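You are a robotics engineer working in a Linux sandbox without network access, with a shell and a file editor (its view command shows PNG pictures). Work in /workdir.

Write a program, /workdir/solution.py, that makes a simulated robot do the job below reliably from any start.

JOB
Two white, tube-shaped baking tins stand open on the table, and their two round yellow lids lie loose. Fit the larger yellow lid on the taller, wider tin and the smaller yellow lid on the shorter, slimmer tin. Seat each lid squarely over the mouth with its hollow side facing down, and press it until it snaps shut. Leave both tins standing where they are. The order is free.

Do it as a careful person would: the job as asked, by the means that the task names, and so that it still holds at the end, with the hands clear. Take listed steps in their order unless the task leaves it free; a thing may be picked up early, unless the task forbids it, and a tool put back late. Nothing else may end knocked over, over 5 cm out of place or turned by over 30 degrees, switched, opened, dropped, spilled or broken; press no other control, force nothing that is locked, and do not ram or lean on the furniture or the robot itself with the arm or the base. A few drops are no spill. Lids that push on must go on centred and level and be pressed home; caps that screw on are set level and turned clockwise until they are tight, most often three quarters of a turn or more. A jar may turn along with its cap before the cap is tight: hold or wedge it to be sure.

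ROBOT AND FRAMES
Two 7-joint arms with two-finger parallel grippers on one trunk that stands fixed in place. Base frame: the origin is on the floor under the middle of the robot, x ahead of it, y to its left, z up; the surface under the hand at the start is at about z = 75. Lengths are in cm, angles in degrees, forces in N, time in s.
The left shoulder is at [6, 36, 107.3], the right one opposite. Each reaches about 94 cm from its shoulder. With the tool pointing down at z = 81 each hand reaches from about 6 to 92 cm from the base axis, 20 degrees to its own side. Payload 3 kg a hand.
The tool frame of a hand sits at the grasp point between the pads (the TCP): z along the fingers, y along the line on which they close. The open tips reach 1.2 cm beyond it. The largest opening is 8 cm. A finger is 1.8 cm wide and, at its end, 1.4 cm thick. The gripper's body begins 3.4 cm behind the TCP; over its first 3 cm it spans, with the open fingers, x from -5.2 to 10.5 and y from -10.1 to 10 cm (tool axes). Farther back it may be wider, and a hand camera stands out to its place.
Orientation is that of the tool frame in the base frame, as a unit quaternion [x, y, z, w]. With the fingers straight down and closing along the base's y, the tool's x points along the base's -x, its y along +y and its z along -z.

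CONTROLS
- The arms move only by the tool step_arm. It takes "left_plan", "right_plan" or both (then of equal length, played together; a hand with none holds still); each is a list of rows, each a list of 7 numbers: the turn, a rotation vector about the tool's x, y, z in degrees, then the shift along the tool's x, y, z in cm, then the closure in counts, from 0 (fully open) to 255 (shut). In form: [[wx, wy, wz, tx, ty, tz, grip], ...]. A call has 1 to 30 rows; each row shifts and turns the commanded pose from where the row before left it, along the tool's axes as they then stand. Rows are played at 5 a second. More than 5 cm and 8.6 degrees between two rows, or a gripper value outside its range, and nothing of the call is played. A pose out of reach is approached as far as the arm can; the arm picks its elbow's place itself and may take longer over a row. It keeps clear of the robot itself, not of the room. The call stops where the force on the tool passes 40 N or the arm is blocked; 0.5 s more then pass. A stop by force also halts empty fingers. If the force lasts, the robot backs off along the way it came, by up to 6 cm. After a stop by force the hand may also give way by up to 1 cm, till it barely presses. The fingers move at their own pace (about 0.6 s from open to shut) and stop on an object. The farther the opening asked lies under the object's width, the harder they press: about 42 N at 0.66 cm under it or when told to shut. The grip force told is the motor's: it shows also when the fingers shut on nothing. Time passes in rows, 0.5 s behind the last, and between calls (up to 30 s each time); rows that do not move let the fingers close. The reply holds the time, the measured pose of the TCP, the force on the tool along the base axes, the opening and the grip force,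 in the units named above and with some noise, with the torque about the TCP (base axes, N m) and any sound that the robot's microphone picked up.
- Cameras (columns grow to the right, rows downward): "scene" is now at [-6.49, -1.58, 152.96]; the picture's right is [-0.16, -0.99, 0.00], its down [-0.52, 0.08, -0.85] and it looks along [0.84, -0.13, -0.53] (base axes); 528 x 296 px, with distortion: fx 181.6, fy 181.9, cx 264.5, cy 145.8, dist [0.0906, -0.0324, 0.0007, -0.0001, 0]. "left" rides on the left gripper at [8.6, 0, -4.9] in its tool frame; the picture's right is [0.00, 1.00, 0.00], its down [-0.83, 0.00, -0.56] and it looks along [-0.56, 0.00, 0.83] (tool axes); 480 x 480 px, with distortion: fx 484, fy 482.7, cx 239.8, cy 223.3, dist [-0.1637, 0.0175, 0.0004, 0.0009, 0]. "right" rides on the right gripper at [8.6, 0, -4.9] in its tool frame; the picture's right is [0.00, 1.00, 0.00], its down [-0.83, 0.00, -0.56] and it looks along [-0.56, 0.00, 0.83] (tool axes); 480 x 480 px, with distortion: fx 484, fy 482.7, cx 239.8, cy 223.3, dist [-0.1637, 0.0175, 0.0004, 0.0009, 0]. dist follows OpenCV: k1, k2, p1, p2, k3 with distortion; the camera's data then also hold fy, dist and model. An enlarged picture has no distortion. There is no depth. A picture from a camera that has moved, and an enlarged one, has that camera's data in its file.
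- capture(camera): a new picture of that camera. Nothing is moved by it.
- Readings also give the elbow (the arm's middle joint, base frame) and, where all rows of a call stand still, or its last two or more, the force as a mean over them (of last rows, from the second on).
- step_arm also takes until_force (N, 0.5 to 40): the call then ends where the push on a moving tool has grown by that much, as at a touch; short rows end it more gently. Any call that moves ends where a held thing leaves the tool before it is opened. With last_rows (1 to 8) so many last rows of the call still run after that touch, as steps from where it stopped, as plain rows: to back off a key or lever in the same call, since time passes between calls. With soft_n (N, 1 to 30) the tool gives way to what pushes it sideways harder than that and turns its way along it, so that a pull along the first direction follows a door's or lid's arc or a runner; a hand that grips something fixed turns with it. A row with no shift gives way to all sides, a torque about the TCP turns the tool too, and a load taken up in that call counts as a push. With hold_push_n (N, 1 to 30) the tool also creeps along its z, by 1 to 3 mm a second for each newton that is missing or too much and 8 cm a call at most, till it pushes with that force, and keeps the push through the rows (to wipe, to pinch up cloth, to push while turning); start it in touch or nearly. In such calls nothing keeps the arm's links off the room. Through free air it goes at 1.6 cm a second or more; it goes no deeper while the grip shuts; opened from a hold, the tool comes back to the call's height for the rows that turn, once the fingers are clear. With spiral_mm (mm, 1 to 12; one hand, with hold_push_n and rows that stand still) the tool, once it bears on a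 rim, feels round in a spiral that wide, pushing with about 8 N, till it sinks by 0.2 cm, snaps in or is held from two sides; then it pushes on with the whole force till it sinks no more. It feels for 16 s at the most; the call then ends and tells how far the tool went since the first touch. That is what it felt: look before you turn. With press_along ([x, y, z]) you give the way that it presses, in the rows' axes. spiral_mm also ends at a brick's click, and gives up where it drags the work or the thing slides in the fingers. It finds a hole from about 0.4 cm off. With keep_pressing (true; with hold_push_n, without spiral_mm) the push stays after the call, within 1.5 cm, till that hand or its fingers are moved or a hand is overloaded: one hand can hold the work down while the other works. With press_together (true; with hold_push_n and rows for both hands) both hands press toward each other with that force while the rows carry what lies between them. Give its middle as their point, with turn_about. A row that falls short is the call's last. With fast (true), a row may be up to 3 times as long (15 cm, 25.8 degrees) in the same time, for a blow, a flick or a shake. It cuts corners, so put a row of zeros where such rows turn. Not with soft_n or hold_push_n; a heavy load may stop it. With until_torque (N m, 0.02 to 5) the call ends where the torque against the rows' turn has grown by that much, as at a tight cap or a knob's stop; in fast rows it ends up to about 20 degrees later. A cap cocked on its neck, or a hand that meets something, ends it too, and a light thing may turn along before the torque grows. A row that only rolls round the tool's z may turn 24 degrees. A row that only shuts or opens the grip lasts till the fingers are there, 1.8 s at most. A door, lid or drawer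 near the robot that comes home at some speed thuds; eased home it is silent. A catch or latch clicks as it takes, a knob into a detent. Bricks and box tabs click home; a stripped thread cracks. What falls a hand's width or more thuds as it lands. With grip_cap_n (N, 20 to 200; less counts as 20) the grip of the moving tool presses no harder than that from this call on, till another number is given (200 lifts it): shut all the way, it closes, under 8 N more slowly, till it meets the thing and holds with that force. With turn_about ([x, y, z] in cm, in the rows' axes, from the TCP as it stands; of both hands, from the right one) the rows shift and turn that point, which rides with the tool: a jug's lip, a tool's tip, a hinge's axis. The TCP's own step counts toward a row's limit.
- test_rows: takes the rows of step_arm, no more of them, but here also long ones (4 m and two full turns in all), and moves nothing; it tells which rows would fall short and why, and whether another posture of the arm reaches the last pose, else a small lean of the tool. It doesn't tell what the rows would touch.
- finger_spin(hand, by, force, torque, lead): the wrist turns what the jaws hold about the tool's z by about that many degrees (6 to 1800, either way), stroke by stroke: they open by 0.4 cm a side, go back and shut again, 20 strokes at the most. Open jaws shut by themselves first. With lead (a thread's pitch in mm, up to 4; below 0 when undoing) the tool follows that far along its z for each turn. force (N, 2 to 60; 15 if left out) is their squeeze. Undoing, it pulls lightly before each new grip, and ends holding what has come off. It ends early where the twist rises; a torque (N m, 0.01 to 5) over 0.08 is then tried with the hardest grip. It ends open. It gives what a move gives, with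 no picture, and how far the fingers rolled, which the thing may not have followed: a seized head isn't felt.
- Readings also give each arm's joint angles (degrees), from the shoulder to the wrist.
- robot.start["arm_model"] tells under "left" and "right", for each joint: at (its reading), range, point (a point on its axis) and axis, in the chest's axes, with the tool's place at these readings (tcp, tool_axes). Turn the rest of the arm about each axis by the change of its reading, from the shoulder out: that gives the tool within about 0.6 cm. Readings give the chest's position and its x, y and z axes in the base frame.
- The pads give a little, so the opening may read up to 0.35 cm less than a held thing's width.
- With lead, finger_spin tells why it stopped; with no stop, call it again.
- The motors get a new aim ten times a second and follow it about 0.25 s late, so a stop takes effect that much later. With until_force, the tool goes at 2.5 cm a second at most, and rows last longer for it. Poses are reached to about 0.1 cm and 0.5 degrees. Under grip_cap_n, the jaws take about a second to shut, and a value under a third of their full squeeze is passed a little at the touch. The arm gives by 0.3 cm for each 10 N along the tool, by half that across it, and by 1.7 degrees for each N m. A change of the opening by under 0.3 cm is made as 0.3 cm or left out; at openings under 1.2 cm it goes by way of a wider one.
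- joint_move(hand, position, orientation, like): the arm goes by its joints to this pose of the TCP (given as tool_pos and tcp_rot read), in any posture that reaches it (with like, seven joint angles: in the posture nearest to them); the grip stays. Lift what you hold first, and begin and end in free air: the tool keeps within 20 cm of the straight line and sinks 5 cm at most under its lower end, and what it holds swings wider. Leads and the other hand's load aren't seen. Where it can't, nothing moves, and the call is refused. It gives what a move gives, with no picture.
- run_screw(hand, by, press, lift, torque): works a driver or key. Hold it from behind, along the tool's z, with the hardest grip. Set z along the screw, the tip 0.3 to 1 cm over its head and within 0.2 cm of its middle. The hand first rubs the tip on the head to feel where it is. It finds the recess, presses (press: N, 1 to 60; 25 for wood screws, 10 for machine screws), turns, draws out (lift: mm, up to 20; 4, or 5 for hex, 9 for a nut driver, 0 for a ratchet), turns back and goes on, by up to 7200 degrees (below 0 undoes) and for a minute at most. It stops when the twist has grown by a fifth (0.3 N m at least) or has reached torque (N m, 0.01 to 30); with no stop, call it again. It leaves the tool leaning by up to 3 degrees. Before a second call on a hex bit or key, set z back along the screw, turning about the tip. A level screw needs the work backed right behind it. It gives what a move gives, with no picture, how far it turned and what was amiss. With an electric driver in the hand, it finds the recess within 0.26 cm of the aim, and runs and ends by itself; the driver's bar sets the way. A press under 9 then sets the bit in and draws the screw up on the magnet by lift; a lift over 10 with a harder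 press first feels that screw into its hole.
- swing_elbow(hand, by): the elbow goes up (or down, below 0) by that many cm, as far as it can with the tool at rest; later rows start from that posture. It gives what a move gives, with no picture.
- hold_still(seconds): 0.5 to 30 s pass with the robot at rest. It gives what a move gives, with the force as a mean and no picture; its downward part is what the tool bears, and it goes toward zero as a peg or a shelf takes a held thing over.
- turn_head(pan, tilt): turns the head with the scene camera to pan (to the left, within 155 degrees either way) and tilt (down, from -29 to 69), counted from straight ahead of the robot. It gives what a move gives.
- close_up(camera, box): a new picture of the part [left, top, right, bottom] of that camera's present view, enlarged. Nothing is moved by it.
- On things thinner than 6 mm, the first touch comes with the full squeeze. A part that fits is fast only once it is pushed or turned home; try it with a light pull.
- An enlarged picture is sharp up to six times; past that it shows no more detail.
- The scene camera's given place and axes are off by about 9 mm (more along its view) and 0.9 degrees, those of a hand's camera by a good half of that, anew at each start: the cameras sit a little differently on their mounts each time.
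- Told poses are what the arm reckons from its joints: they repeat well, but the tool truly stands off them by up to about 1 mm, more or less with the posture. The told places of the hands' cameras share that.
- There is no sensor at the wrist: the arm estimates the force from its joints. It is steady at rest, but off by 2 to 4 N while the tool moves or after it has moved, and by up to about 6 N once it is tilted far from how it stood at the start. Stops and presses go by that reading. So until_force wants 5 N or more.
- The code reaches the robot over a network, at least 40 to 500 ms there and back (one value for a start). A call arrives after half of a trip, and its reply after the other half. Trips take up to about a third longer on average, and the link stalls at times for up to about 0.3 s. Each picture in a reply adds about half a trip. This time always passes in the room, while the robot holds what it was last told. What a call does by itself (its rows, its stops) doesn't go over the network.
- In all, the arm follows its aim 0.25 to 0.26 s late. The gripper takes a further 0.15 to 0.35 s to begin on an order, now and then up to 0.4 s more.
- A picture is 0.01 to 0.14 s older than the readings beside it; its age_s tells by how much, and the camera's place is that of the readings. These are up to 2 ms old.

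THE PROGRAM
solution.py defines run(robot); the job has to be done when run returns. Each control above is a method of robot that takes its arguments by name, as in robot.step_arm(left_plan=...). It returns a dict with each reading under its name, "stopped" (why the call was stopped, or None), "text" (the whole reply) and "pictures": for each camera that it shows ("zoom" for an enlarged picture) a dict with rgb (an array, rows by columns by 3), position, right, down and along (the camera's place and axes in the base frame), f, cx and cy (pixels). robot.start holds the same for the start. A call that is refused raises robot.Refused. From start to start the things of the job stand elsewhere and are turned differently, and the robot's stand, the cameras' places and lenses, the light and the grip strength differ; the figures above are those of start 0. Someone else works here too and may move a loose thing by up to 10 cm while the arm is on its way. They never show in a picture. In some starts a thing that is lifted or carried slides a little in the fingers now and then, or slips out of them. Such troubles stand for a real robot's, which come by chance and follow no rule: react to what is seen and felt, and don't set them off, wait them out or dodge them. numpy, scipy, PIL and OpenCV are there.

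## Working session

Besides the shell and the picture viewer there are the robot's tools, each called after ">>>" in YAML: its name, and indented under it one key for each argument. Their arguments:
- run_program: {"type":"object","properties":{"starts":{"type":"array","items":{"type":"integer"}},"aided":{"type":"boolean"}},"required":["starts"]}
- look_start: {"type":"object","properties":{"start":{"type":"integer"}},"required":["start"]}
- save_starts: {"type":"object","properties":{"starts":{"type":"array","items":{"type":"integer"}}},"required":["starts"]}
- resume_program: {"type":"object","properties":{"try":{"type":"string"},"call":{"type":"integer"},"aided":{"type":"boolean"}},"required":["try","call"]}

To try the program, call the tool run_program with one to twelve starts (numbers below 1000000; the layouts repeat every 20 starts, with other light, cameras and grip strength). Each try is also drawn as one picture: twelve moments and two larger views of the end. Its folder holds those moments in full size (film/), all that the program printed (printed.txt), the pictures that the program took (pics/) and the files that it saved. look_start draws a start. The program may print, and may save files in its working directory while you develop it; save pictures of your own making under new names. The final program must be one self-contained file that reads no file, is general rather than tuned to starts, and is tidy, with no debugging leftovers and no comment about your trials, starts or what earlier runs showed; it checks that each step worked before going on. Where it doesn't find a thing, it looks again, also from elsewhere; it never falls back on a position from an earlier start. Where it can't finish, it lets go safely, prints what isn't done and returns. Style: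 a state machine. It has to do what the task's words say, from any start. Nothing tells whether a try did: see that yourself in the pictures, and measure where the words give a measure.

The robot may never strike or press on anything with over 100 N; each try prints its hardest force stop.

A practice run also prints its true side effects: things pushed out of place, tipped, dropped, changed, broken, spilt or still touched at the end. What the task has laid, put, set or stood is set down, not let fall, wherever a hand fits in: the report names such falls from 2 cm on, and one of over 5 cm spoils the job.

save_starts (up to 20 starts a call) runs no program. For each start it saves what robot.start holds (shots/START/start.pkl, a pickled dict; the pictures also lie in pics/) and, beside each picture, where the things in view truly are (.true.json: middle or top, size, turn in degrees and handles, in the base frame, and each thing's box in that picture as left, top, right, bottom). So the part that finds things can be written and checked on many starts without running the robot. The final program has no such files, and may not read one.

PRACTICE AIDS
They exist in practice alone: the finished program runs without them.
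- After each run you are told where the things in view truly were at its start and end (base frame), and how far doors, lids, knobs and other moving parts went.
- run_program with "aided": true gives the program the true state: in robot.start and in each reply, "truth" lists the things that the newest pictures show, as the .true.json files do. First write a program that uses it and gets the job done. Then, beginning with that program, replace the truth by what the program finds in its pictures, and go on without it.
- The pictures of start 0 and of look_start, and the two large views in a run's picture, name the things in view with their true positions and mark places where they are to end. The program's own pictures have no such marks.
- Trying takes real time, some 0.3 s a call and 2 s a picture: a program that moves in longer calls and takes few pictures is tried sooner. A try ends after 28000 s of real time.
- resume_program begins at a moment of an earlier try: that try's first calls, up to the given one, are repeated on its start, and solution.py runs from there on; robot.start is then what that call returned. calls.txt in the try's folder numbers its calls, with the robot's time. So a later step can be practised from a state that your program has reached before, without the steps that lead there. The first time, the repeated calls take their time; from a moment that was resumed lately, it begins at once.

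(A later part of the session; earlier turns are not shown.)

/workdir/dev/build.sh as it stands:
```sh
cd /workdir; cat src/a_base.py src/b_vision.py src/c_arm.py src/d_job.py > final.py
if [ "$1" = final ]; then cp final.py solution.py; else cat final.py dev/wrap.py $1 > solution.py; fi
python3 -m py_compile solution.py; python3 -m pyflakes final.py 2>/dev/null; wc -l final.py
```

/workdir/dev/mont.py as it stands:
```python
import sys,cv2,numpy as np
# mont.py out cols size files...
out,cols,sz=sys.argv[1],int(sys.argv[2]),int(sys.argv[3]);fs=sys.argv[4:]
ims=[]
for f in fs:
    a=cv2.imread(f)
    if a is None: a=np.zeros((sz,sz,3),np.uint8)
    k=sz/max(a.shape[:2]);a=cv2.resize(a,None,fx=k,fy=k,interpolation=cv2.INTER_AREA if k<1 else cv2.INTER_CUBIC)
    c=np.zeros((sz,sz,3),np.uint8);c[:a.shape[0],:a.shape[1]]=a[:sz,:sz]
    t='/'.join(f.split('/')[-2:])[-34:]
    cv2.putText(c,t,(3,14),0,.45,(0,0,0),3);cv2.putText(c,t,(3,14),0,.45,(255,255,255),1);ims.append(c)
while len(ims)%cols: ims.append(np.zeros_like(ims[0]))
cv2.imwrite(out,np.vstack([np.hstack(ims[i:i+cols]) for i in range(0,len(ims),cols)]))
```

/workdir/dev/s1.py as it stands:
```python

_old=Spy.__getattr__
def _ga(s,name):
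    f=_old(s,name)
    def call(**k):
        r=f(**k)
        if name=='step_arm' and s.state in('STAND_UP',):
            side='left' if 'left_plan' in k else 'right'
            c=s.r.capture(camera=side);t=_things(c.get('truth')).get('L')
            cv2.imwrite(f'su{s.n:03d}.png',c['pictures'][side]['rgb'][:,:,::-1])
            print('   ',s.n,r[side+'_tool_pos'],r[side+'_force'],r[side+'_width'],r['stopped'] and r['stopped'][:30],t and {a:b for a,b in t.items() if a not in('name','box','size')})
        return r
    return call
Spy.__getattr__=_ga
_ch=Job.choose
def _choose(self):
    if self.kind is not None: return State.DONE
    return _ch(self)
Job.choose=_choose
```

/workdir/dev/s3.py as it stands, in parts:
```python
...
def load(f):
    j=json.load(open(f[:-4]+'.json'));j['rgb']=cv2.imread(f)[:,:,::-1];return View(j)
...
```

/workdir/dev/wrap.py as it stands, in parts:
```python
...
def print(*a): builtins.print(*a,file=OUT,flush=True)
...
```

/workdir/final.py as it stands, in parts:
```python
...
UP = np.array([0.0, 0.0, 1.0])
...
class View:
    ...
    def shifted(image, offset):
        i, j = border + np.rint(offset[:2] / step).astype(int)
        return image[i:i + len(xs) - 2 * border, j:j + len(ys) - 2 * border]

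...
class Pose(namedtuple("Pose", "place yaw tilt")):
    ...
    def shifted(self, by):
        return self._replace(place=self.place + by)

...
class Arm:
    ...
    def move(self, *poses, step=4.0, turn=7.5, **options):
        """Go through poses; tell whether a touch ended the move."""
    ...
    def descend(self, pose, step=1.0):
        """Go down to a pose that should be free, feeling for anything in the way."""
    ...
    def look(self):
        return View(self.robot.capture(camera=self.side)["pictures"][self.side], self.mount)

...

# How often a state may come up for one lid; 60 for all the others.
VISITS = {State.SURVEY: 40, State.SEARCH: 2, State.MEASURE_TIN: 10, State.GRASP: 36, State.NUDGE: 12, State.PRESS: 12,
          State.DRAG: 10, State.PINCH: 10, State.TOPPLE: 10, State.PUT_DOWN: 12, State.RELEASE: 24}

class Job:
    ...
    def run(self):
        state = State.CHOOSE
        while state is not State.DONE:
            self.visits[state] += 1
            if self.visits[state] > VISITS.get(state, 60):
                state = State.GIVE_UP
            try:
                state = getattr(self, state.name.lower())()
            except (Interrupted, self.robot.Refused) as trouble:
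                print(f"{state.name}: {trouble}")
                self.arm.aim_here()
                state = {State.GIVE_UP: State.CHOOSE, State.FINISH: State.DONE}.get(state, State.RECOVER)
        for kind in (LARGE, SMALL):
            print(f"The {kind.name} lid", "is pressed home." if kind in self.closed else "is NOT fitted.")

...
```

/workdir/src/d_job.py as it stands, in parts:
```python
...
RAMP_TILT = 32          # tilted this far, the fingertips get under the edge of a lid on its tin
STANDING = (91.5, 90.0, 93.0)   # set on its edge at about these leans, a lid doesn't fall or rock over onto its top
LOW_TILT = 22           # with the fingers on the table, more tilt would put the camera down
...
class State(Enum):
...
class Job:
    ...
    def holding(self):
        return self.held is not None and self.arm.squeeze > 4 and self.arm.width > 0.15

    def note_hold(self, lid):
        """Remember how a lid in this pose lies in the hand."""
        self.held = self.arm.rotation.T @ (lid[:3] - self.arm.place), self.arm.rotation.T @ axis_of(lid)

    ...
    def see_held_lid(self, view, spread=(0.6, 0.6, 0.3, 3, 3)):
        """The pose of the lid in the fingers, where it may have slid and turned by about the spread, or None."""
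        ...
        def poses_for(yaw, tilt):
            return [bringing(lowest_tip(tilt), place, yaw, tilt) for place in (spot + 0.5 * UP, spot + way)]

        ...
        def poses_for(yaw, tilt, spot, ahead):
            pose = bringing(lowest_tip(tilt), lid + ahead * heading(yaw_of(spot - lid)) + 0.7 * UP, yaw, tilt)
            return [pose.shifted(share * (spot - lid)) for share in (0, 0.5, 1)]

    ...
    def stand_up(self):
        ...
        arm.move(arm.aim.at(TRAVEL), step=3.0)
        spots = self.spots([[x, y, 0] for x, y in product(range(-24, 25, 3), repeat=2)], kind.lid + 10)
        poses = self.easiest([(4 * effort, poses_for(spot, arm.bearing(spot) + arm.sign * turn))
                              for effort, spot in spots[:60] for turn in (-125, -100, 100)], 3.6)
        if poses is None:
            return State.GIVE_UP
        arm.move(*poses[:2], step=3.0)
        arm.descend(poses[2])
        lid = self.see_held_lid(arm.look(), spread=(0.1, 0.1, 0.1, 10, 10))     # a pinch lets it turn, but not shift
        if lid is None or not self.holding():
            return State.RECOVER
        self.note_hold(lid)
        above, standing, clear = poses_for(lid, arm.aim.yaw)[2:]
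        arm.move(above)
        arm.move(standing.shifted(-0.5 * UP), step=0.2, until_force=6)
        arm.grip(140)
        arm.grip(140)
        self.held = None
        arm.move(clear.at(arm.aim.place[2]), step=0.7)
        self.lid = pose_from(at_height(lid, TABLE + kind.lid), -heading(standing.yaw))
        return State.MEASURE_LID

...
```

View /workdir/m.png

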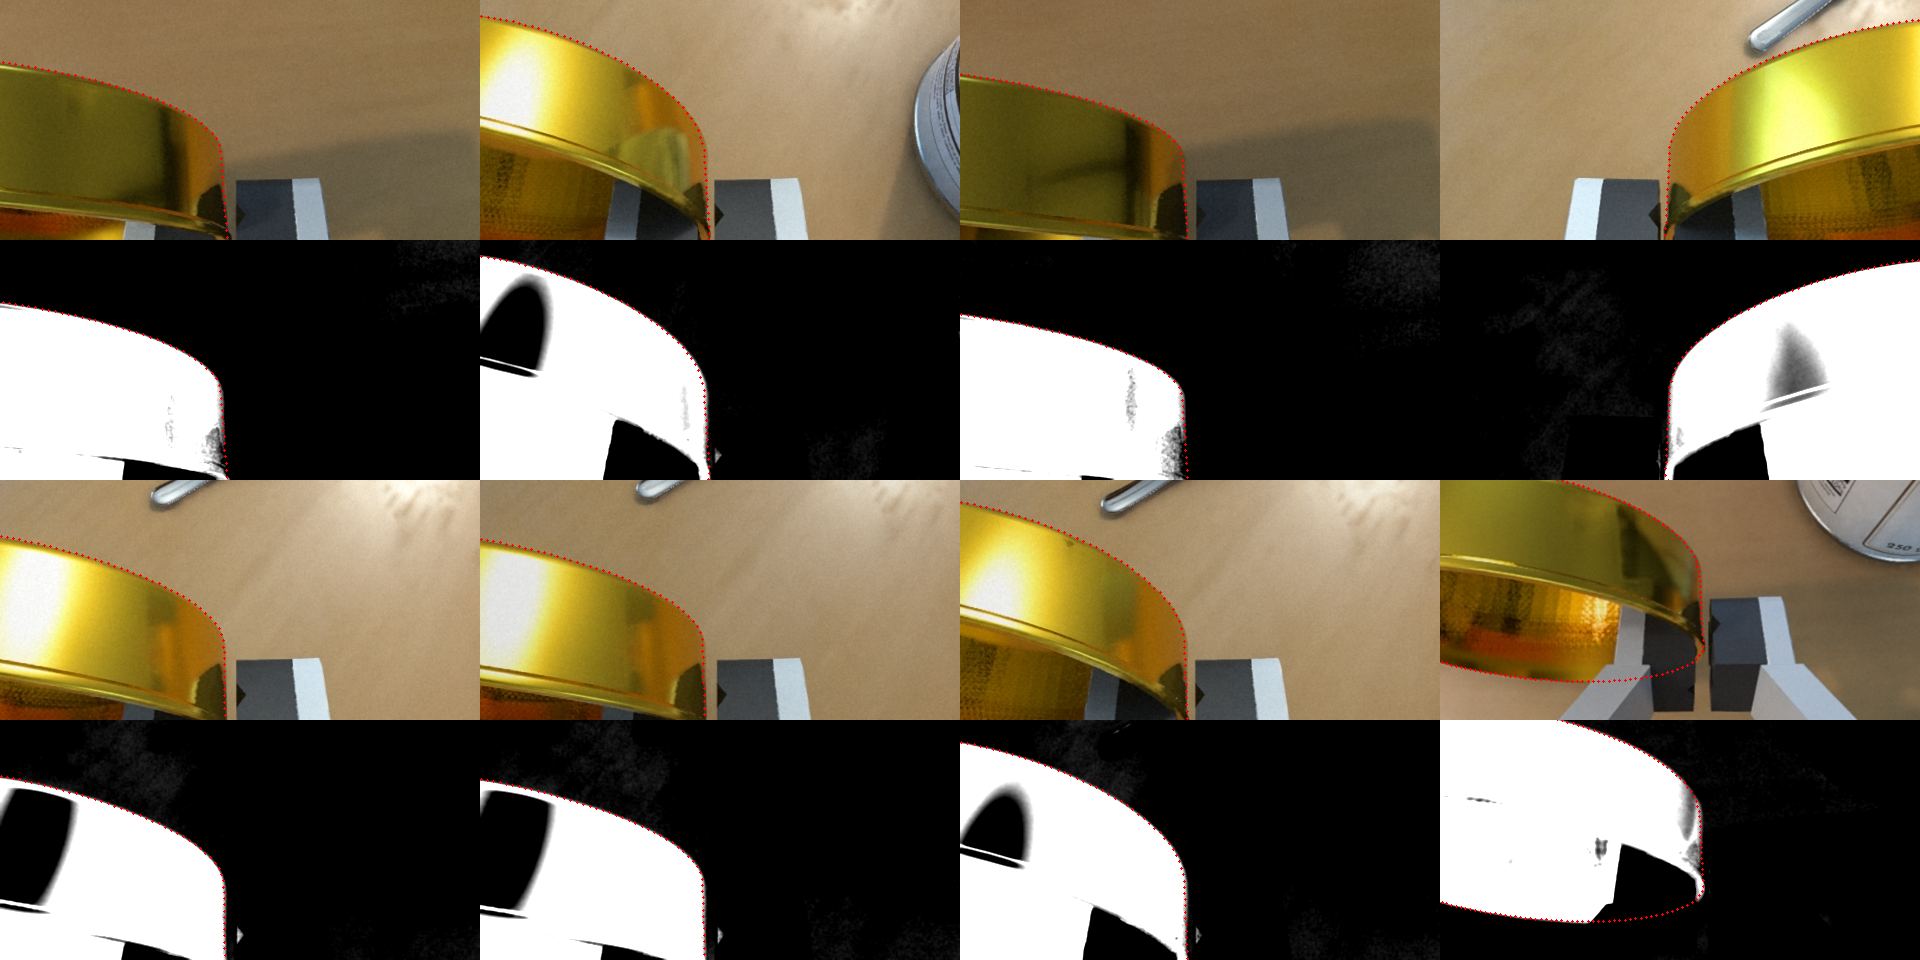

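```bash
cd /workdir && python3 dev/mont.py m.png 4 400 runs/079_start609/su0{57,58,60,61,84,85,87,88}.png; python3 - <<'E'
import json,glob,numpy as np
for f in sorted(glob.glob('/workdir/runs/079_start609/pics/*left.json'))[16:36]:
    j=json.load(open(f));print(f[-13:],np.round(j['position'],2),round(np.degrees(np.arcsin(j['along'][2])),1))
E
```

```text
120_left.json [68.34 22.99 88.73] -56.1
133_left.json [68.87 27.08 97.29] -33.9
137_left.json [ 72.66  13.25 105.78] -56.6
139_left.json [72.58 13.2  92.4 ] -56.5
140_left.json [72.58 13.2  92.41] -56.5
142_left.json [72.17 12.86 92.25] -53.1
145_left.json [72.17 12.82 89.18] -53.1
147_left.json [72.17 12.81 89.18] -53.1
149_left.json [72.17 12.81 89.18] -53.1
151_left.json [69.44 10.56 89.15] -53.1
154_left.json [ 57.46  21.92 100.71] -55.8
156_left.json [ 60.07  24.38 100.78] -55.9
160_left.json [65.06 23.2  88.54] -55.9
173_left.json [65.71 27.35 97.24] -34.0
177_left.json [ 73.14  13.72 105.76] -59.5
179_left.json [73.03 13.75 92.52] -59.1
180_left.json [73.02 13.75 92.51] -59.1
182_left.json [72.82 13.37 92.43] -56.5
184_left.json [72.78 13.26 89.22] -56.3
187_left.json [72.77 13.25 89.23] -56.3
```

View /workdir/m.png

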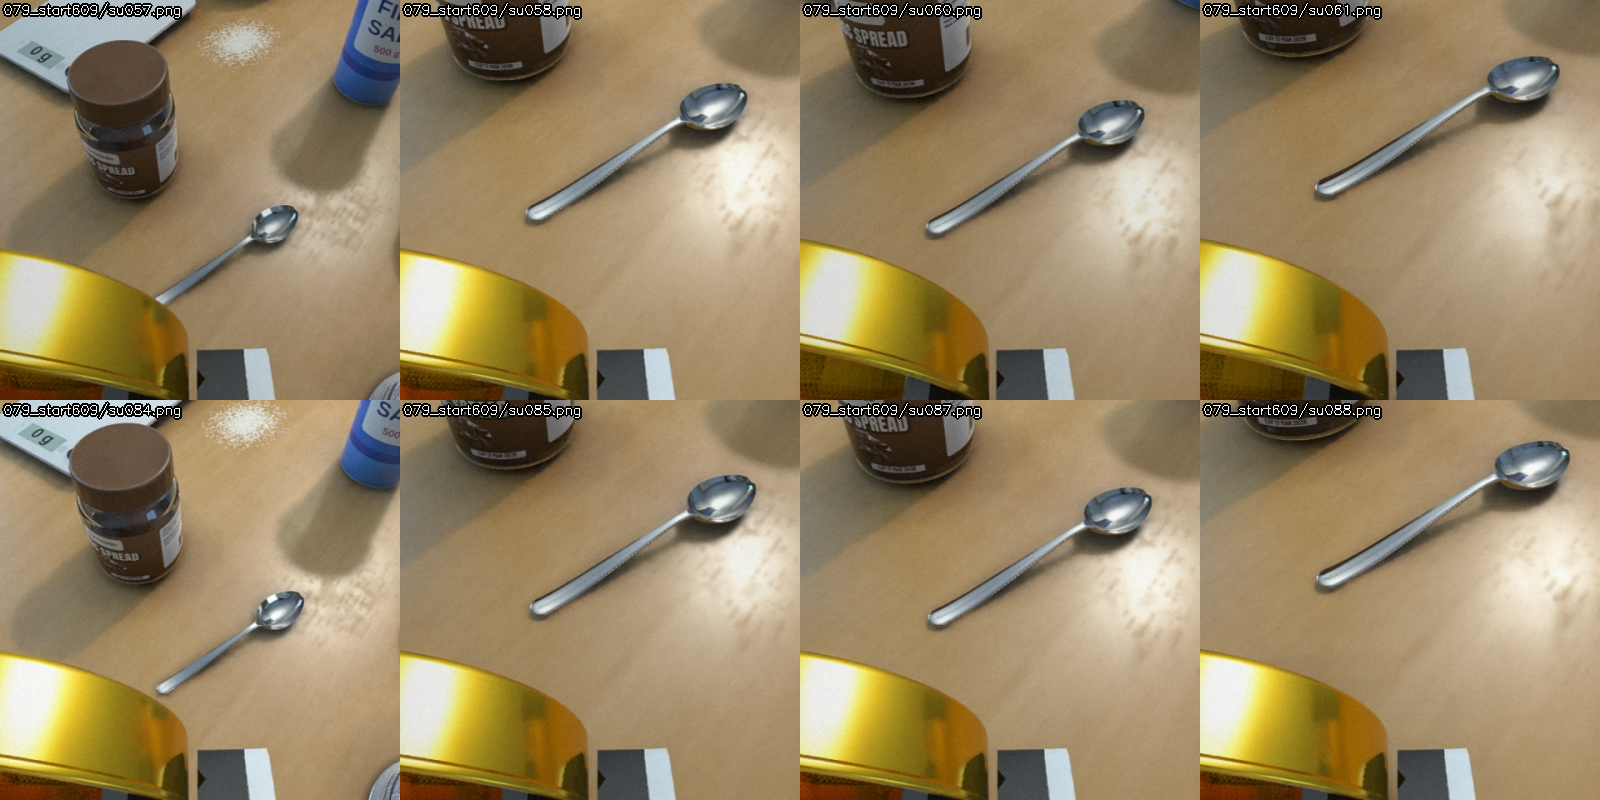

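```bash
cd /workdir && python3 - <<'E'
def sub(f,a,b):
    s=open(f).read();assert s.count(a)==1,(f,a,s.count(a));open(f,'w').write(s.replace(a,b))
J='src/d_job.py'
sub(J,'STANDING = (91.5, 90.0, 93.0)','STANDING = (90.5, 88.5, 92.0)')
sub(J,'''        lid = self.see_held_lid(arm.look(), spread=(0.1, 0.1, 0.1, 10, 10))     # a pinch lets it turn, but not shift
        if lid is None or not self.holding():
            return State.RECOVER
        self.note_hold(lid)
        above, standing, clear = poses_for(lid, arm.aim.yaw)[2:]
        arm.move(above)
        arm.move(standing.shifted(-0.5 * UP), step=0.2, until_force=6)
''','''        for height in (1.0, 0.6):
            lid = self.see_held_lid(arm.look(), spread=(0.1, 0.1, 0.1, 10, 10))     # a pinch lets it turn, not shift
            if lid is None or not self.holding():
                return State.RECOVER
            self.note_hold(lid)
            standing, clear = poses_for(lid, arm.aim.yaw)[3:]
            arm.descend(standing.shifted(height * UP), step=0.5)
        arm.move(standing.shifted(-0.5 * UP), step=0.2, until_force=6)
''')
E
bash dev/build.sh dev/s1.py; grep -B3 " DRAG>" runs/0[4-7]*/out.txt | grep -v "^--" | grep "DRAG>\|SURVEY>" | cut -c6-150 | head -70
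```

```text
1417 final.py
040_start101/out.txt-33/13 Tr SURVEY>PLAN tin [57.82  6.86] e[ 0.02 -0.04] lid [59.39 20.91 74.91] 0
040_start101/out.txt:40/14 Tl DRAG>SURVEY from [60.53 20.51] to [56.69 24.5 ] y-46 t-0 touch
040_start101/out.txt:78/22 Tl DRAG>SURVEY from [62.09 14.22] to [65.46 20.95] y-111 t10 touch
040_start108/out.txt:57/23 Tr DRAG>GIVE_UP from [59.99 -9.66] to [57.35 -7.04] y-25 t0
042_start108/out.txt:53/21 Tr DRAG>SURVEY from [60.09 -9.76] to [ 53.33 -13.07] y46 t20 touch
042_start108/out.txt-59/23 Tr SURVEY>PLAN tin [64.01 -2.25] e[ 0.11 -0.05] lid [ 58.88 -10.19  77.06] 15
042_start108/out.txt:66/24 Tl DRAG>GIVE_UP from [ 59.64 -10.12] to [48. 52.] y0 t0
042_start108/out.txt:155/67 tr DRAG>GIVE_UP from [127.97  60.5 ] to [ 48. -52.] y0 t0
042_start91/out.txt:849/341 tr DRAG>SURVEY from [62.98 -2.02] to [63.38 -2.02] y-49 t0
043_start108/out.txt:53/21 Tl DRAG>SURVEY from [60.09 -9.87] to [ 61.59 -10.28] y60 t20
043_start91/out.txt-37/13 Tr SURVEY>PLAN tin [61.4  12.54] e[ 0.   -0.06] lid [65.35  4.93 75.86] 4
043_start91/out.txt:47/15 Tl DRAG>SURVEY from [65.68  5.27] to [73.29  9.97] y-227 t20 touch
043_start91/out.txt:145/46 tr DRAG>GIVE_UP from [68.13  9.52] to [ 48. -52.] y0 t0
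044_start91/out.txt-37/13 Tr SURVEY>PLAN tin [61.42 12.53] e[ 0.02 -0.07] lid [65.46  4.99 75.81] 5
044_start91/out.txt:47/15 Tr DRAG>SURVEY from [65.72  5.38] to [64.28  4.94] y115 t22
044_start91/out.txt-54/17 Tr SURVEY>PLAN tin [61.42 12.53] e[ 0.02 -0.07] lid [59.47  1.31 75.93] 0
044_start91/out.txt:60/18 Tl DRAG>SURVEY from [59.47  1.71] to [60.91  1.32] y67 t0
045_start105/out.txt:116/43 Tl DRAG>SURVEY from [80.34  8.44] to [80.28 10.  ] y20 t22
045_start105/out.txt-240/84 tr SURVEY>PLAN tin [ 63.43 -22.9 ] e[0.03 0.  ] lid [ 68.96 -18.35  75.66] 9
045_start105/out.txt:247/85 tr DRAG>SURVEY from [ 68.24 -18.69] to [70.55 -9.1 ] y216 t22 touch
045_start113/out.txt-55/17 Tr SURVEY>PLAN tin [69.2 31. ] e[ 0.  -0.1] lid [73.83 19.34 76.09] 0
045_start113/out.txt:62/18 Tl DRAG>None from [74.25 19.97] to [75.74 26.48] y-213 t22 touch
045_start113/out.txt-68/20 Tr SURVEY>PLAN tin [69.2 31. ] e[ 0.  -0.1] lid [73.84 19.34 76.09] 0
045_start113/out.txt:76/21 Tl DRAG>None from [74.25 19.97] to [75.68 26.4 ] y-213 t22 touch
045_start113/out.txt-82/23 Tr SURVEY>PLAN tin [69.2 31. ] e[ 0.  -0.1] lid [73.83 19.34 76.1 ] 0
045_start113/out.txt:90/24 Tl DRAG>None from [74.21 19.99] to [75.53 26.4 ] y-213 t22 touch
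045_start113/out.txt-96/26 Tr SURVEY>PLAN tin [69.2 31. ] e[ 0.  -0.1] lid [76.31 21.58 76.14] 0
045_start113/out.txt:104/27 Tl DRAG>None from [74.21 20.02] to [75.79 26.47] y-213 t22 touch
045_start113/out.txt-110/29 Tr SURVEY>PLAN tin [69.2 31. ] e[ 0.  -0.1] lid [76.3  21.57 76.16] 0
045_start113/out.txt:118/30 Tl DRAG>None from [74.22 20.  ] to [75.61 26.55] y-213 t22 touch
045_start113/out.txt-124/32 Tr SURVEY>PLAN tin [69.2 31. ] e[ 0.  -0.1] lid [76.31 21.57 76.14] 0
045_start113/out.txt:132/33 Tl DRAG>None from [74.23 20.  ] to [75.7  26.35] y-213 t22 touch
045_start113/out.txt-138/35 Tr SURVEY>PLAN tin [69.2 31. ] e[ 0.  -0.1] lid [76.31 21.58 76.14] 0
045_start113/out.txt:146/36 Tl DRAG>None from [74.2  20.01] to [75.72 26.52] y-213 t22 touch
045_start113/out.txt-152/38 Tr SURVEY>PLAN tin [69.2 31. ] e[ 0.  -0.1] lid [76.3  21.57 76.15] 0
045_start113/out.txt:160/39 Tl DRAG>None from [74.22 20.02] to [75.58 26.41] y-213 t22 touch
045_start115/out.txt-106/34 tr SURVEY>PLAN tin [ 52.92 -22.62] e[ 0.02 -0.02] lid [ 53.89 -28.93  76.36] 0
045_start115/out.txt:112/35 tr DRAG>SURVEY from [ 54.15 -29.04] to [ 55.69 -34.76] y108 t22 touch touch
049_start113/out.txt-147/50 tr SURVEY>PLAN tin [ 67.28 -40.77] e[0.08 0.03] lid [ 70.13 -32.59  77.66] 0
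049_start113/out.txt:156/51 tr DRAG>SURVEY from [ 71.79 -33.87] to [ 72.93 -25.56] y202 t22 x x x x x x x x x x x x x x x x x x x touch
049_start121/out.txt:51/19 Tl DRAG>SURVEY from [64.68 13.5 ] to [65.91 12.69] y-121 t22
049_start122/out.txt-39/16 Tr SURVEY>PLAN tin [64.08 14.02] e[-0.02  0.02] lid [68.84 21.83 75.81] 0
049_start122/out.txt:45/17 Tl DRAG>SURVEY from [68.82 21.96] to [70.1  21.14] y-113 t22
049_start127/out.txt:64/27 Tr DRAG>SURVEY from [62.78 -8.  ] to [61.5  -7.18] y66 t22
049_start127/out.txt-70/29 Tr SURVEY>PLAN tin [66.59 -0.42] e[0.09 0.08] lid [55.84 -4.29 77.23] 0
049_start127/out.txt:77/30 Tr DRAG>SURVEY from [56.17 -4.52] to [55.96 -3.07] y32 t0 touch
049_start127/out.txt-83/32 Tr SURVEY>PLAN tin [66.59 -0.42] e[0.09 0.08] lid [54.85  2.63 76.47] 0
049_start127/out.txt:96/34 Tl DRAG>SURVEY from [54.55  2.71] to [55.3   4.01] y-34 t0
049_start131/out.txt:155/59 tr DRAG>GIVE_UP from [64.03  7.31] to [ 48. -52.] y0 t0
054_start204/out.txt-40/16 Tr SURVEY>PLAN tin [66.82  7.3 ] lid [62.47 14.54 76.25] 0
054_start204/out.txt:46/17 Tl DRAG>SURVEY from [62.93 14.64] to [61.61 23.23] y-41 t22 touch
056_start206/out.txt-140/46 tr SURVEY>PLAN tin [ 66.58 -21.22] lid [ 63.93 -15.16  76.05] 0
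056_start206/out.txt:146/47 tr DRAG>SURVEY from [ 64.44 -15.21] to [62.93 -5.56] y-40 t22 touch
068_start303/out.txt-41/17 Tr SURVEY>PLAN tin [80.26 -5.68] lid [67.2  17.1  75.71] 0
068_start303/out.txt:47/18 Tl DRAG>SURVEY from [66.15 16.96] to [65.4  15.66] y-18 t0
069_start313/out.txt-42/17 Tr SURVEY>PLAN tin [69.21 31.1 ] lid [68.54 22.02 76.51] 0
069_start313/out.txt:48/18 Tl DRAG>SURVEY from [68.98 22.33] to [70.52 22.13] y68 t22
074_start511/out.txt:56/18 Tl DRAG>SURVEY from [70.94 15.16] to [71.44 13.63] y-138 t22
074_start511/out.txt-127/32 Tr SURVEY>PLAN tin [61.45 12.59] e[ 0.05 -0.01] lid [81.94  6.61 74.34] 0
074_start511/out.txt:133/33 Tl DRAG>SURVEY from [80.13  6.19] to [80.13  4.92] y38 t22
074_start511/out.txt-139/35 Tr SURVEY>PLAN tin [61.45 12.59] e[ 0.05 -0.01] lid [79.75 -0.65 74.46] 0
074_start511/out.txt:145/36 Tr DRAG>SURVEY from [78.06 -0.43] to [77.65  0.9 ] y6 t22
```

>>> resume_program:
  try: "077_start609"
  call: 79
  aided: true

```text
start 609: the program ran to its end; ended at 579 s after 226 calls; force stops 0; side effects: teaspoon was pushed out of place; picture: runs/080_start609/film.png
truly, at the start (base frame, cm): cocoa tin middle [82.9, 1.6, 81.3], turned -25.0 degrees; empty baking powder tin middle [56.5, -30.5, 80.0], turned -104.0 degrees; lid middle [65.0, 21.0, 75.9], turned -90.0 degrees; lid middle [87.0, 32.0, 85.3], turned -80.0 degrees; choc spread jar middle [87.0, 32.0, 80.5], turned -80.0 degrees; teaspoon middle [85.0, 20.0, 75.7], turned -15.0 degrees; lid middle [63.0, -7.0, 75.9], turned -90.0 degrees
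truly, at the end (base frame, cm): cocoa tin middle [82.9, 1.6, 81.3], turned -25.0 degrees; empty baking powder tin middle [56.5, -30.5, 80.0], turned -104.0 degrees; lid middle [82.9, 1.6, 87.0], turned -46.0 degrees; lid middle [62.9, -7.1, 75.9], turned -90.0 degrees; teaspoon middle [78.2, 24.4, 75.7], turned 4.0 degrees; mug middle [103.9, 6.3, 79.8], turned -20.0 degrees; lid middle [86.4, 34.2, 85.3], turned -104.0 degrees; salt drum lid middle [111.4, 20.5, 92.8], turned -65.0 degrees; choc spread jar middle [86.4, 34.2, 80.5], turned -104.0 degrees; salt drum middle [111.4, 20.5, 84.0], turned -65.0 degrees; steel mixing bowl middle [107.6, -18.5, 80.2], turned -90.0 degrees
truly, parts that move: kitchen scale tare button slides from 0 (shut) to 2 (open) mm: -0 at the start, -0 to -0 on the way, -0 at the end
```

```bash
cd /workdir && cut -c1-200 $(ls -d runs/* | tail -1)/out.txt | sed "s/'foot_top.*//" | grep -v " 3.[56][0-9] None"
```

```text
0/2 Tr SURVEY>PLAN tin [83.5   1.25] e[ 0.6  -0.35] lid [92.8  18.82 75.23] 0
3/9 Tl MEASURE_TIN>PLAN tin [82.9  1.6] e[-0.  0.]
14/10 Tl MEASURE_LID>GRASP lid [91.32 18.71 75.99] 0
16/10 Tl GRASP>PROBE lid [91.32 18.71 75.99] 0
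16/10 Tl PROBE>DRAG
16/10 Tl DRAG>SURVEY from [91.32 18.71] to [80.24 14.5 ] y-32 t22 touch
22/12 Tr SURVEY>PLAN tin [82.9  1.6] e[-0.  0.] lid [91.53 19.25 75.04] 0
26/13 Tl MEASURE_LID>GRASP lid [90.4  18.72 75.97] 0 e[-0.1  -0.08  0.07] 180
28/13 Tl GRASP>PROBE lid [90.4  18.72 75.97] 0 e[-0.1  -0.08  0.07] 180
28/13 Tl PROBE>DRAG
28/13 Tl DRAG>SURVEY from [90.4  18.72] to [80.75 14.93] y-32 t22
34/15 Tr SURVEY>PLAN tin [82.9  1.6] e[-0.  0.] lid [83.94 15.76 74.8 ] 0
38/16 Tl MEASURE_LID>GRASP lid [82.82 15.36 76.  ] 0 e[ 0.02 -0.14  0.1 ] 180
40/16 Tl GRASP>PROBE lid [82.82 15.36 76.  ] 0 e[ 0.02 -0.14  0.1 ] 180
40/16 Tl PROBE>PINCH
45/16 Tl PINCH>STAND_UP held [ 0.2  -4.13  1.14] [21.6  0.2] w0.3 g37.8 y-15 t22
    52 [83.55, 19.49, 96.07] [-0.7, -0.8, 1.3] 0.3 None {'centre': [82.7, 15.5, 95.0], 'yaw': 176.0, 'tilt': 178, 
    54 [60.87, 11.48, 96.13] [-3.7, 0.8, 2.2] 0.3 None {'centre': [64.5, 9.4, 95.9], 'yaw': -21.0, 'tilt': 91, 
    55 [60.94, 11.51, 85.33] [-0.2, 1.6, 1.0] 0.0 stopped in row 12 (left hand): {'centre': [64.7, 9.1, 75.9], 'yaw': -96.0, 'tilt': 180, 
51/16 Tl STAND_UP>None lid [82.82 15.36 76.  ] 0 e[ 0.02 -0.14  0.1 ] 180  (left hand): the held thing left the tool; the comma
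STAND_UP: stopped in row 12 (left hand): the held thing left the tool; the commanded pose is now the measured one
55/16 Tl RECOVER>SURVEY
58/18 Tr SURVEY>PLAN tin [82.9  1.6] e[-0.  0.] lid [65.59  9.07 74.43] 0
62/19 Tl MEASURE_LID>GRASP lid [64.62  9.01 76.05] 0 e[-0.08 -0.09  0.15] 180
64/20 Tl GRASP>PINCH lid [64.65  9.01 75.95] 1 e[-0.05 -0.09  0.05] 180
71/20 Tl PINCH>STAND_UP held [ 0.17 -4.13  1.06] [21.4 -0.1] w0.38 g37.7 y-25 t22
    78 [66.17, 12.93, 96.04] [-1.5, -0.8, 0.5] 0.38 None {'centre': [64.7, 9.1, 94.9], 'yaw': -96.0, 'tilt': 179, 
    80 [65.97, 7.89, 96.1] [-1.4, -2.2, 0.0] 0.38 None {'centre': [64.7, 11.8, 95.8], 'yaw': 122.0, 'tilt': 89, 
    81 [66.07, 7.93, 82.55] [-4.2, -4.5, 1.6] 0.38 None {'centre': [64.8, 11.9, 82.3], 'yaw': 123.0, 'tilt': 89, 
    83 [66.14, 7.95, 80.5] [-1.8, -4.8, 2.1] 0.38 None {'centre': [64.9, 11.9, 80.3], 'yaw': 122.0, 'tilt': 87, 
    85 [66.23, 8.01, 80.13] [-1.8, -3.1, 3.5] 0.38 None {'centre': [65.0, 11.9, 79.9], 'yaw': 122.0, 'tilt': 88, 
    86 [66.28, 7.9, 79.38] [-2.3, -4.2, 8.1] 0.38 None {'centre': [65.0, 11.8, 79.3], 'yaw': 122.0, 'tilt': 88, 
77/22 Tl STAND_UP>MEASURE_LID lid [64.86 11.97 79.3 ] 90 e[-0.04  0.07 -1.  ] 87
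89/23 Tl MEASURE_LID>PLAN lid [67.92 15.61 75.89] 0 e[ 3.02  3.71 -4.41] 87
91/24 Tl MEASURE_LID>GRASP lid [67.9  15.56 76.01] 0 e[ 3.    3.66 -4.29] 87
93/25 Tl GRASP>PINCH lid [67.95 15.61 75.92] 1 e[ 3.05  3.71 -4.38] 87
100/25 Tl PINCH>STAND_UP held [ 0.11 -4.19  1.14] [21.6 -0.4] w0.34 g38.4 y-18 t22
    107 [68.88, 19.57, 96.31] [0.4, 0.3, -0.9] 0.34 None {'centre': [67.8, 15.6, 95.3], 'yaw': 168.0, 'tilt': 178, 
    109 [70.97, 6.41, 96.36] [-2.7, -5.3, 0.6] 0.3 None {'centre': [68.0, 9.3, 96.0], 'yaw': 100.0, 'tilt': 99, 
    110 [71.03, 6.42, 82.93] [-2.0, -3.9, -0.6] 0.3 None {'centre': [68.1, 9.3, 82.6], 'yaw': 99.0, 'tilt': 99, 
    112 [71.16, 6.36, 80.79] [-3.7, -3.8, 0.3] 0.3 None {'centre': [68.3, 9.3, 80.6], 'yaw': 122.0, 'tilt': 94, 
    114 [71.39, 6.41, 80.46] [-3.7, -4.0, 1.7] 0.3 None {'centre': [68.5, 9.3, 80.3], 'yaw': 129.0, 'tilt': 93, 
    115 [71.41, 6.39, 79.45] [-0.8, -4.5, 4.3] 0.3 None {'centre': [68.5, 9.3, 79.3], 'yaw': 129.0, 'tilt': 93, 
106/27 Tl STAND_UP>MEASURE_LID lid [68.35  9.57 79.3 ] 90 e[ 0.05  0.27 -1.3 ] 94
118/28 Tl MEASURE_LID>PLAN lid [70.38 14.22 75.65] 0 e[ 2.08  4.92 -4.95] 94
120/29 Tl MEASURE_LID>GRASP lid [70.18 14.18 76.01] 0 e[ 1.88  4.88 -4.59] 94
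122/30 Tl GRASP>PINCH lid [70.21 14.18 75.93] 1 e[ 1.91  4.88 -4.67] 94
129/30 Tl PINCH>STAND_UP held [ 0.18 -4.16  1.07] [21.4 -0.2] w0.3 g38.0 y-19 t22
    136 [71.23, 18.18, 96.44] [0.3, -1.5, 0.7] 0.3 None {'centre': [70.1, 14.2, 95.4], 'yaw': 83.0, 'tilt': 180, 
    138 [70.33, 8.03, 96.42] [-0.4, -5.6, 0.4] 0.3 None {'centre': [67.5, 11.0, 96.2], 'yaw': -31.0, 'tilt': 90, 
    139 [70.41, 8.1, 82.9] [-4.0, -3.9, 0.1] 0.3 None {'centre': [67.6, 11.1, 82.7], 'yaw': -32.0, 'tilt': 90, 
    141 [70.57, 8.06, 80.97] [-2.6, -2.7, 0.7] 0.3 None {'centre': [67.8, 11.1, 80.7], 'yaw': -32.0, 'tilt': 90, 
    143 [70.75, 8.08, 80.52] [-2.0, -3.3, 1.4] 0.3 None {'centre': [67.9, 11.1, 80.3], 'yaw': -32.0, 'tilt': 90, 
    144 [70.8, 8.07, 79.41] [-4.7, -2.6, 1.4] 0.3 None {'centre': [68.0, 11.0, 79.2], 'yaw': -32.0, 'tilt': 90, 
135/32 Tl STAND_UP>MEASURE_LID lid [67.72 11.17 79.3 ] 90 e[-0.08  0.07 -1.4 ] 90
147/33 Tl MEASURE_LID>TOPPLE lid [68.49 10.75 78.67] 91 e[ 0.29 -0.15 -0.63] 90
149/33 Tl TOPPLE>SURVEY
153/35 Tr SURVEY>PLAN tin [82.9  1.6] e[-0.  0.] lid [65.72  7.44 75.56] 0
157/36 Tl MEASURE_LID>GRASP lid [65.7   7.66 76.11] 0 e[-0.1   0.06  0.21] 0
159/40 Tl GRASP>CARRY lid [66.82  6.93 75.91] 0 e[-0.08  0.03  0.01] 0 held [-1.66 -0.05  1.8 ] [0. 0.] w7.75 g18.2 y-18 t0 touch
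177/41 Tl CARRY>SEAT tin [82.84  1.61] e[-0.06  0.01] held [-1.73 -0.04  1.89] [1.2 0.1] w7.75 g17.9 y-24 t9 e[-0.03  0.02  0.02] 9
180/41 Tl SEAT>RELEASE
182/42 Tl RELEASE>INSPECT
185/44 Tl INSPECT>PRESS lid [82.88  1.59 87.18] 0 e[-0.02 -0.01  0.08] 0
188/44 Tl PRESS>INSPECT snap touch
193/46 Tl INSPECT>CHOOSE lid [82.9   1.6  87.07] 0 e[-0.    0.    0.07] 0
The large lid is pressed home.
The small lid is NOT fitted.
time 578.1
```

```bash
cd /workdir && python3 - <<'E'
def sub(f,a,b):
    s=open(f).read();assert s.count(a)==1,(f,a,s.count(a));open(f,'w').write(s.replace(a,b))
J='src/d_job.py'
sub(J,"STANDING = (90.5, 88.5, 92.0)   # set on its edge at about these leans, a lid doesn't fall or rock over onto its top",
 "STANDING = (90.5, 89.5, 90.5, 91.5, 88.5)   # the leans to try in turn: a lid stays on its edge only if nearly upright")
sub(J,"""VISITS = {State.SURVEY: 40, State.SEARCH: 2, State.MEASURE_TIN: 10, State.GRASP: 36, State.NUDGE: 12, State.PRESS: 12,
          State.DRAG: 10, State.PINCH: 10, State.TOPPLE: 10, State.PUT_DOWN: 12, State.RELEASE: 24}""",
"""VISITS = {State.SURVEY: 50, State.SEARCH: 2, State.MEASURE_TIN: 10, State.GRASP: 45, State.NUDGE: 12, State.PRESS: 12,
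          State.DRAG: 10, State.PINCH: 16, State.TOPPLE: 10, State.PUT_DOWN: 12, State.RELEASE: 24}""")
sub(J,"60 for all the others","99 for all the others")
sub(J,"VISITS.get(state, 60)","VISITS.get(state, 99)")
E
sed -n '/^_ch=/,$p' dev/s1.py | sed '1i\\' > dev/s7.py; bash dev/build.sh dev/s7.py; awk 'length>120' final.py; grep -h "RECOVER>SURVEY" runs/049_start127/out.txt runs/049_start121/out.txt runs/044_start91/out.txt -A1| cut -c1-110
```

```text
1417 final.py
```

>>> resume_program:
  try: "069_start313"
  call: 42

```text
start 313: the program ran to its end; ended at 200 s after 103 calls; force stops 0; side effects: none; picture: runs/081_start313/film.png
truly, at the start (base frame, cm): cocoa tin middle [69.2, 31.1, 81.3], turned -6.0 degrees; empty baking powder tin middle [67.2, -40.8, 80.0], turned -98.0 degrees; lid middle [65.0, 21.0, 75.9], turned -90.0 degrees; lid middle [87.0, 32.0, 85.3], turned -80.0 degrees; choc spread jar middle [87.0, 32.0, 80.5], turned -80.0 degrees; teaspoon middle [85.0, 20.0, 75.7], turned -15.0 degrees; lid middle [63.0, -7.0, 75.9], turned -90.0 degrees
truly, at the end (base frame, cm): cocoa tin middle [69.3, 31.1, 81.3], turned -6.0 degrees; empty baking powder tin middle [67.2, -40.8, 80.0], turned -98.0 degrees; lid middle [69.3, 31.1, 87.0], turned -116.0 degrees; lid middle [87.0, 32.0, 85.3], turned -80.0 degrees; choc spread jar middle [87.0, 32.0, 80.5], turned -80.0 degrees; teaspoon middle [85.0, 20.0, 75.7], turned -15.0 degrees; kitchen scale tare button middle [90.8, 44.9, 76.9], slid to -0.0 (shut 0.0, open 0.2)
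truly, parts that move: kitchen scale tare button slides from 0 (shut) to 2 (open) mm: -0 at the start, -0 to -0 on the way, -0 at the end; dial turns from 0 (shut) to 355 (open) degrees: 0 at the start, 0 to 0 on the way, 0 at the end
```

>>> resume_program:
  try: "054_start204"
  call: 40

```text
start 204: the program ran to its end; ended at 300 s after 150 calls; force stops 0; side effects: none; picture: runs/082_start204/film.png
truly, at the start (base frame, cm): cocoa tin middle [66.8, 7.4, 81.3], turned 175.0 degrees; empty baking powder tin middle [48.5, -32.8, 80.0], turned -32.0 degrees; lid middle [67.0, 42.0, 85.3], turned -80.0 degrees; teaspoon middle [65.0, 30.0, 75.7], turned -15.0 degrees; choc spread jar middle [67.0, 42.0, 80.5], turned -80.0 degrees; lid middle [45.0, 31.0, 75.9], turned -90.0 degrees; salt drum lid middle [91.5, 30.5, 92.8], turned -65.0 degrees; mug middle [83.9, 16.3, 79.8], turned -20.0 degrees; checked tea towel middle [77.9, -15.7, 75.2], its own corners [[72.0, -34.5, 75.1], [71.9, -34.4, 75.3], [97.4, -18.5, 75.3], [97.5, -18.6, 75.1]], 51% lying open; salt drum middle [91.5, 30.5, 84.0], turned -65.0 degrees; lid middle [43.0, 3.0, 75.9], turned -90.0 degrees; wooden spoon middle [78.0, -42.5, 75.8], turned 2.0 degrees; steel mixing bowl middle [87.6, -8.5, 80.2], turned -90.0 degrees
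truly, at the end (base frame, cm): cocoa tin middle [66.8, 7.3, 81.3], turned 177.0 degrees; empty baking powder tin middle [48.5, -32.8, 80.0], turned -32.0 degrees; lid middle [66.8, 7.3, 87.0], turned -114.0 degrees; mug middle [83.9, 16.3, 79.8], turned -20.0 degrees; lid middle [43.0, 3.0, 75.9], turned -90.0 degrees; teaspoon middle [65.0, 30.0, 75.7], turned -15.0 degrees; salt drum lid middle [91.5, 30.5, 92.8], turned -65.0 degrees; steel mixing bowl middle [87.6, -8.5, 80.2], turned -90.0 degrees; choc spread jar middle [67.0, 42.0, 80.5], turned -80.0 degrees; checked tea towel middle [77.9, -15.7, 75.2], its own corners [[72.0, -34.5, 75.1], [71.9, -34.4, 75.3], [97.4, -18.5, 75.3], [97.5, -18.6, 75.1]], 51% lying open; salt drum middle [91.5, 30.5, 84.0], turned -65.0 degrees; chocolate-smeared mug middle [99.5, 10.8, 79.8], turned -39.0 degrees
truly, parts that move: dial turns from 0 (shut) to 355 (open) degrees: 0 at the start, 0 to 0 on the way, 0 at the end; kitchen scale tare button slides from 0 (shut) to 2 (open) mm: -0 at the start, -0 to -0 on the way, -0 at the end
```

>>> resume_program:
  try: "049_start122"
  call: 39

```text
start 122: the program ran to its end; ended at 179 s after 75 calls; force stops 0; side effects: none; picture: runs/083_start122/film.png
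truly, at the start (base frame, cm): cocoa tin middle [64.1, 14.0, 81.3], turned 89.0 degrees; empty baking powder tin middle [64.3, -24.7, 80.0], turned 15.0 degrees; lid middle [70.0, 26.0, 75.9], turned -90.0 degrees; lid middle [68.0, -2.0, 75.9], turned -90.0 degrees
truly, at the end (base frame, cm): cocoa tin middle [64.1, 13.9, 81.3], turned 90.0 degrees; empty baking powder tin middle [64.3, -24.7, 80.0], turned 15.0 degrees; lid middle [64.1, 13.9, 87.0], turned -41.0 degrees; lid middle [68.0, -2.0, 75.9], turned -90.0 degrees; lid middle [92.0, 37.0, 85.3], turned -80.0 degrees; teaspoon middle [90.0, 25.0, 75.7], turned -15.0 degrees
```

>>> resume_program:
  try: "077_start609"
  call: 55

```text
start 609: the program ran to its end; ended at 347 s after 134 calls; force stops 0; side effects: none; picture: runs/084_start609/film.png
truly, at the start (base frame, cm): cocoa tin middle [82.9, 1.6, 81.3], turned -25.0 degrees; empty baking powder tin middle [56.5, -30.5, 80.0], turned -104.0 degrees; lid middle [65.0, 21.0, 75.9], turned -90.0 degrees; lid middle [87.0, 32.0, 85.3], turned -80.0 degrees; choc spread jar middle [87.0, 32.0, 80.5], turned -80.0 degrees; teaspoon middle [85.0, 20.0, 75.7], turned -15.0 degrees; lid middle [63.0, -7.0, 75.9], turned -90.0 degrees
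truly, at the end (base frame, cm): cocoa tin middle [83.0, 1.5, 81.3], turned -24.0 degrees; empty baking powder tin middle [56.5, -30.5, 80.0], turned -104.0 degrees; lid middle [83.0, 1.5, 87.0], turned -113.0 degrees; lid middle [63.0, -7.0, 75.9], turned -90.0 degrees; teaspoon middle [85.2, 20.3, 75.7], turned -15.0 degrees; lid middle [87.0, 32.0, 85.3], turned -80.0 degrees; mug middle [103.9, 6.3, 79.8], turned -20.0 degrees; choc spread jar middle [87.0, 32.0, 80.5], turned -80.0 degrees; salt drum lid middle [111.4, 20.5, 92.8], turned -65.0 degrees; salt drum middle [111.4, 20.5, 84.0], turned -65.0 degrees; steel mixing bowl middle [107.6, -18.5, 80.2], turned -90.0 degrees
truly, parts that move: kitchen scale tare button slides from 0 (shut) to 2 (open) mm: -0 at the start, -0 to -0 on the way, -0 at the end
```

```bash
cd /workdir && for d in $(ls -d runs/* | tail -4); do echo $d; grep -v "SURVEY>PLAN\|MEASURE_LID>GRASP\|INSPECT>PRESS\|GRASP>PROBE" $d/out.txt | cut -c1-130; done
```

```text
runs/081_start313
4/9 Tl MEASURE_TIN>PLAN tin [69.23 31.11]
17/10 Tl PROBE>DRAG touch
22/10 Tl DRAG>SURVEY from [69.   22.32] to [64.73 15.01] y68 t22 touch
34/18 Tl GRASP>CARRY lid [67.16 16.26 75.94] 0 held [-1.55 -0.07  1.8 ] [-0.5  0.1] w7.79 g18.9 y-65 t0 touch
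54/18 Tl CARRY>None tin [69.23 31.11] held [-1.55 -0.07  1.8 ] [-0.5  0.1] w7.47 g0.0 y-65 t0 (left hand): the held thing left the
CARRY: stopped in row 6 (left hand): the held thing left the tool; the commanded pose is now the measured one
55/18 Tl RECOVER>SURVEY
64/26 Tl GRASP>CARRY lid [66.99 19.05 75.95] 0 held [-1.61  0.06  1.77] [-0.1 -0.1] w7.78 g18.6 y24 t0 touch
84/27 Tl CARRY>SEAT tin [69.2 31.1] held [-2.    0.02  1.92] [0.6 0.3] w7.65 g18.9 y-4 t7
87/27 Tl SEAT>RELEASE
89/28 Tl RELEASE>INSPECT
95/30 Tl PRESS>INSPECT snap touch
100/32 Tl INSPECT>CHOOSE lid [69.26 31.08 87.08] 0
The large lid is pressed home.
The small lid is NOT fitted.
time 199.9
runs/082_start204
4/9 Tl MEASURE_TIN>PLAN tin [66.85  7.29]
17/10 Tl PROBE>DRAG touch
22/10 Tl DRAG>SURVEY from [62.99 14.66] to [56.49 20.11] y-41 t22 touch
34/13 Tl PROBE>DRAG touch
39/13 Tl DRAG>SURVEY from [62.35 15.39] to [61.11 14.59] y-60 t22
51/21 Tl GRASP>CARRY lid [57.54 11.72 75.96] 0 held [-1.67  0.05  1.77] [-0.4 -0. ] w7.76 g20.1 y-25 t0 touch
71/21 Tl CARRY>None tin [66.85  7.29] held [-1.67  0.05  1.77] [-0.4 -0. ] w7.28 g0.0 y-25 t0 thud (left hand): the held thing lef
CARRY: stopped in row 6 (left hand): the held thing left the tool; the commanded pose is now the measured one
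72/21 Tl RECOVER>SURVEY
81/29 Tl GRASP>CARRY lid [56.85 11.74 75.96] 0 held [-1.55  0.01  1.79] [-0.2 -0.1] w7.8 g23.7 y-25 t0 touch
101/29 Tl CARRY>None tin [66.85  7.29] held [-1.55  0.01  1.79] [-0.2 -0.1] w7.54 g0.1 y-25 t0 (left hand): the held thing left th
CARRY: stopped in row 6 (left hand): the held thing left the tool; the commanded pose is now the measured one
102/29 Tl RECOVER>SURVEY
111/37 Tl GRASP>CARRY lid [57.22 12.92 75.93] 0 held [-1.5   0.01  1.79] [-0.3  0.1] w7.8 g20.1 y-24 t0 touch
131/38 Tl CARRY>SEAT tin [66.81  7.29] held [-1.63 -0.    1.9 ] [0.7 0. ] w7.8 g19.5 y-25 t7
134/38 Tl SEAT>RELEASE
136/39 Tl RELEASE>INSPECT
142/41 Tl PRESS>INSPECT snap touch
147/43 Tl INSPECT>CHOOSE lid [66.82  7.18 87.02] 0
The large lid is pressed home.
The small lid is NOT fitted.
time 299.2
runs/083_start122
4/9 Tl MEASURE_TIN>PLAN tin [64.08 14.02]
17/10 Tl PROBE>DRAG touch
22/10 Tl DRAG>SURVEY from [68.85 21.94] to [70.13 21.12] y-113 t22
28/12 Tr SURVEY>SEARCH tin [64.08 14.02]
32/13 Tl SEARCH>PLAN tin [64.08 14.02] lid [74.96 19.32 76.43] 0
36/19 Tl GRASP>CARRY lid [74.51 18.64 75.9 ] 0 held [-1.61 -0.09  1.79] [ 0.2 -0. ] w7.79 g18.5 y-124 t0 touch
56/20 Tl CARRY>SEAT tin [64.05 14.01] held [-1.59  0.01  1.85] [ 1. -0.] w7.79 g18.5 y-21 t7
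59/20 Tl SEAT>RELEASE
61/21 Tl RELEASE>INSPECT
67/23 Tl PRESS>INSPECT snap touch
72/25 Tl INSPECT>CHOOSE lid [64.08 13.95 87.07] 0
The large lid is pressed home.
The small lid is NOT fitted.
time 178.3
runs/084_start609
3/9 Tl MEASURE_TIN>PLAN tin [82.92  1.58]
16/10 Tl PROBE>DRAG
16/10 Tl DRAG>SURVEY from [90.   14.63] to [78.43 14.59] y-54 t22 x touch
29/13 Tl PROBE>PINCH
34/13 Tl PINCH>STAND_UP held [ 0.16 -4.14  1.15] [21.6  0.4] w0.27 g38.1 y26 t22
40/15 Tl STAND_UP>MEASURE_LID lid [67.56 11.7  79.3 ] 90 touch
53/16 Tl MEASURE_LID>TOPPLE lid [67.66 11.12 79.06] 91
55/16 Tl TOPPLE>SURVEY
65/24 Tl GRASP>CARRY lid [65.37  8.17 75.95] 0 held [-1.52 -0.04  1.79] [-0.4 -0. ] w7.79 g18.2 y-25 t0 touch
85/24 Tl CARRY>None tin [82.92  1.58] held [-1.52 -0.04  1.79] [-0.4 -0. ] w7.33 g0.0 y-24 t0 (left hand): the held thing left the
CARRY: stopped in row 5 (left hand): the held thing left the tool; the commanded pose is now the measured one
86/24 Tl RECOVER>SURVEY
95/32 Tl GRASP>CARRY lid [65.44  8.36 75.94] 0 held [-1.58 -0.05  1.79] [-0.4 -0. ] w7.79 g17.9 y-25 t0 touch
115/33 Tl CARRY>SEAT tin [82.87  1.6 ] held [-1.65 -0.04  1.91] [1.1 0.2] w7.79 g18.1 y-24 t9
118/33 Tl SEAT>RELEASE
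120/34 Tl RELEASE>INSPECT
126/36 Tl PRESS>INSPECT snap touch
131/38 Tl INSPECT>CHOOSE lid [82.94  1.56 87.06] 0
The large lid is pressed home.
The small lid is NOT fitted.
time 346.0
```

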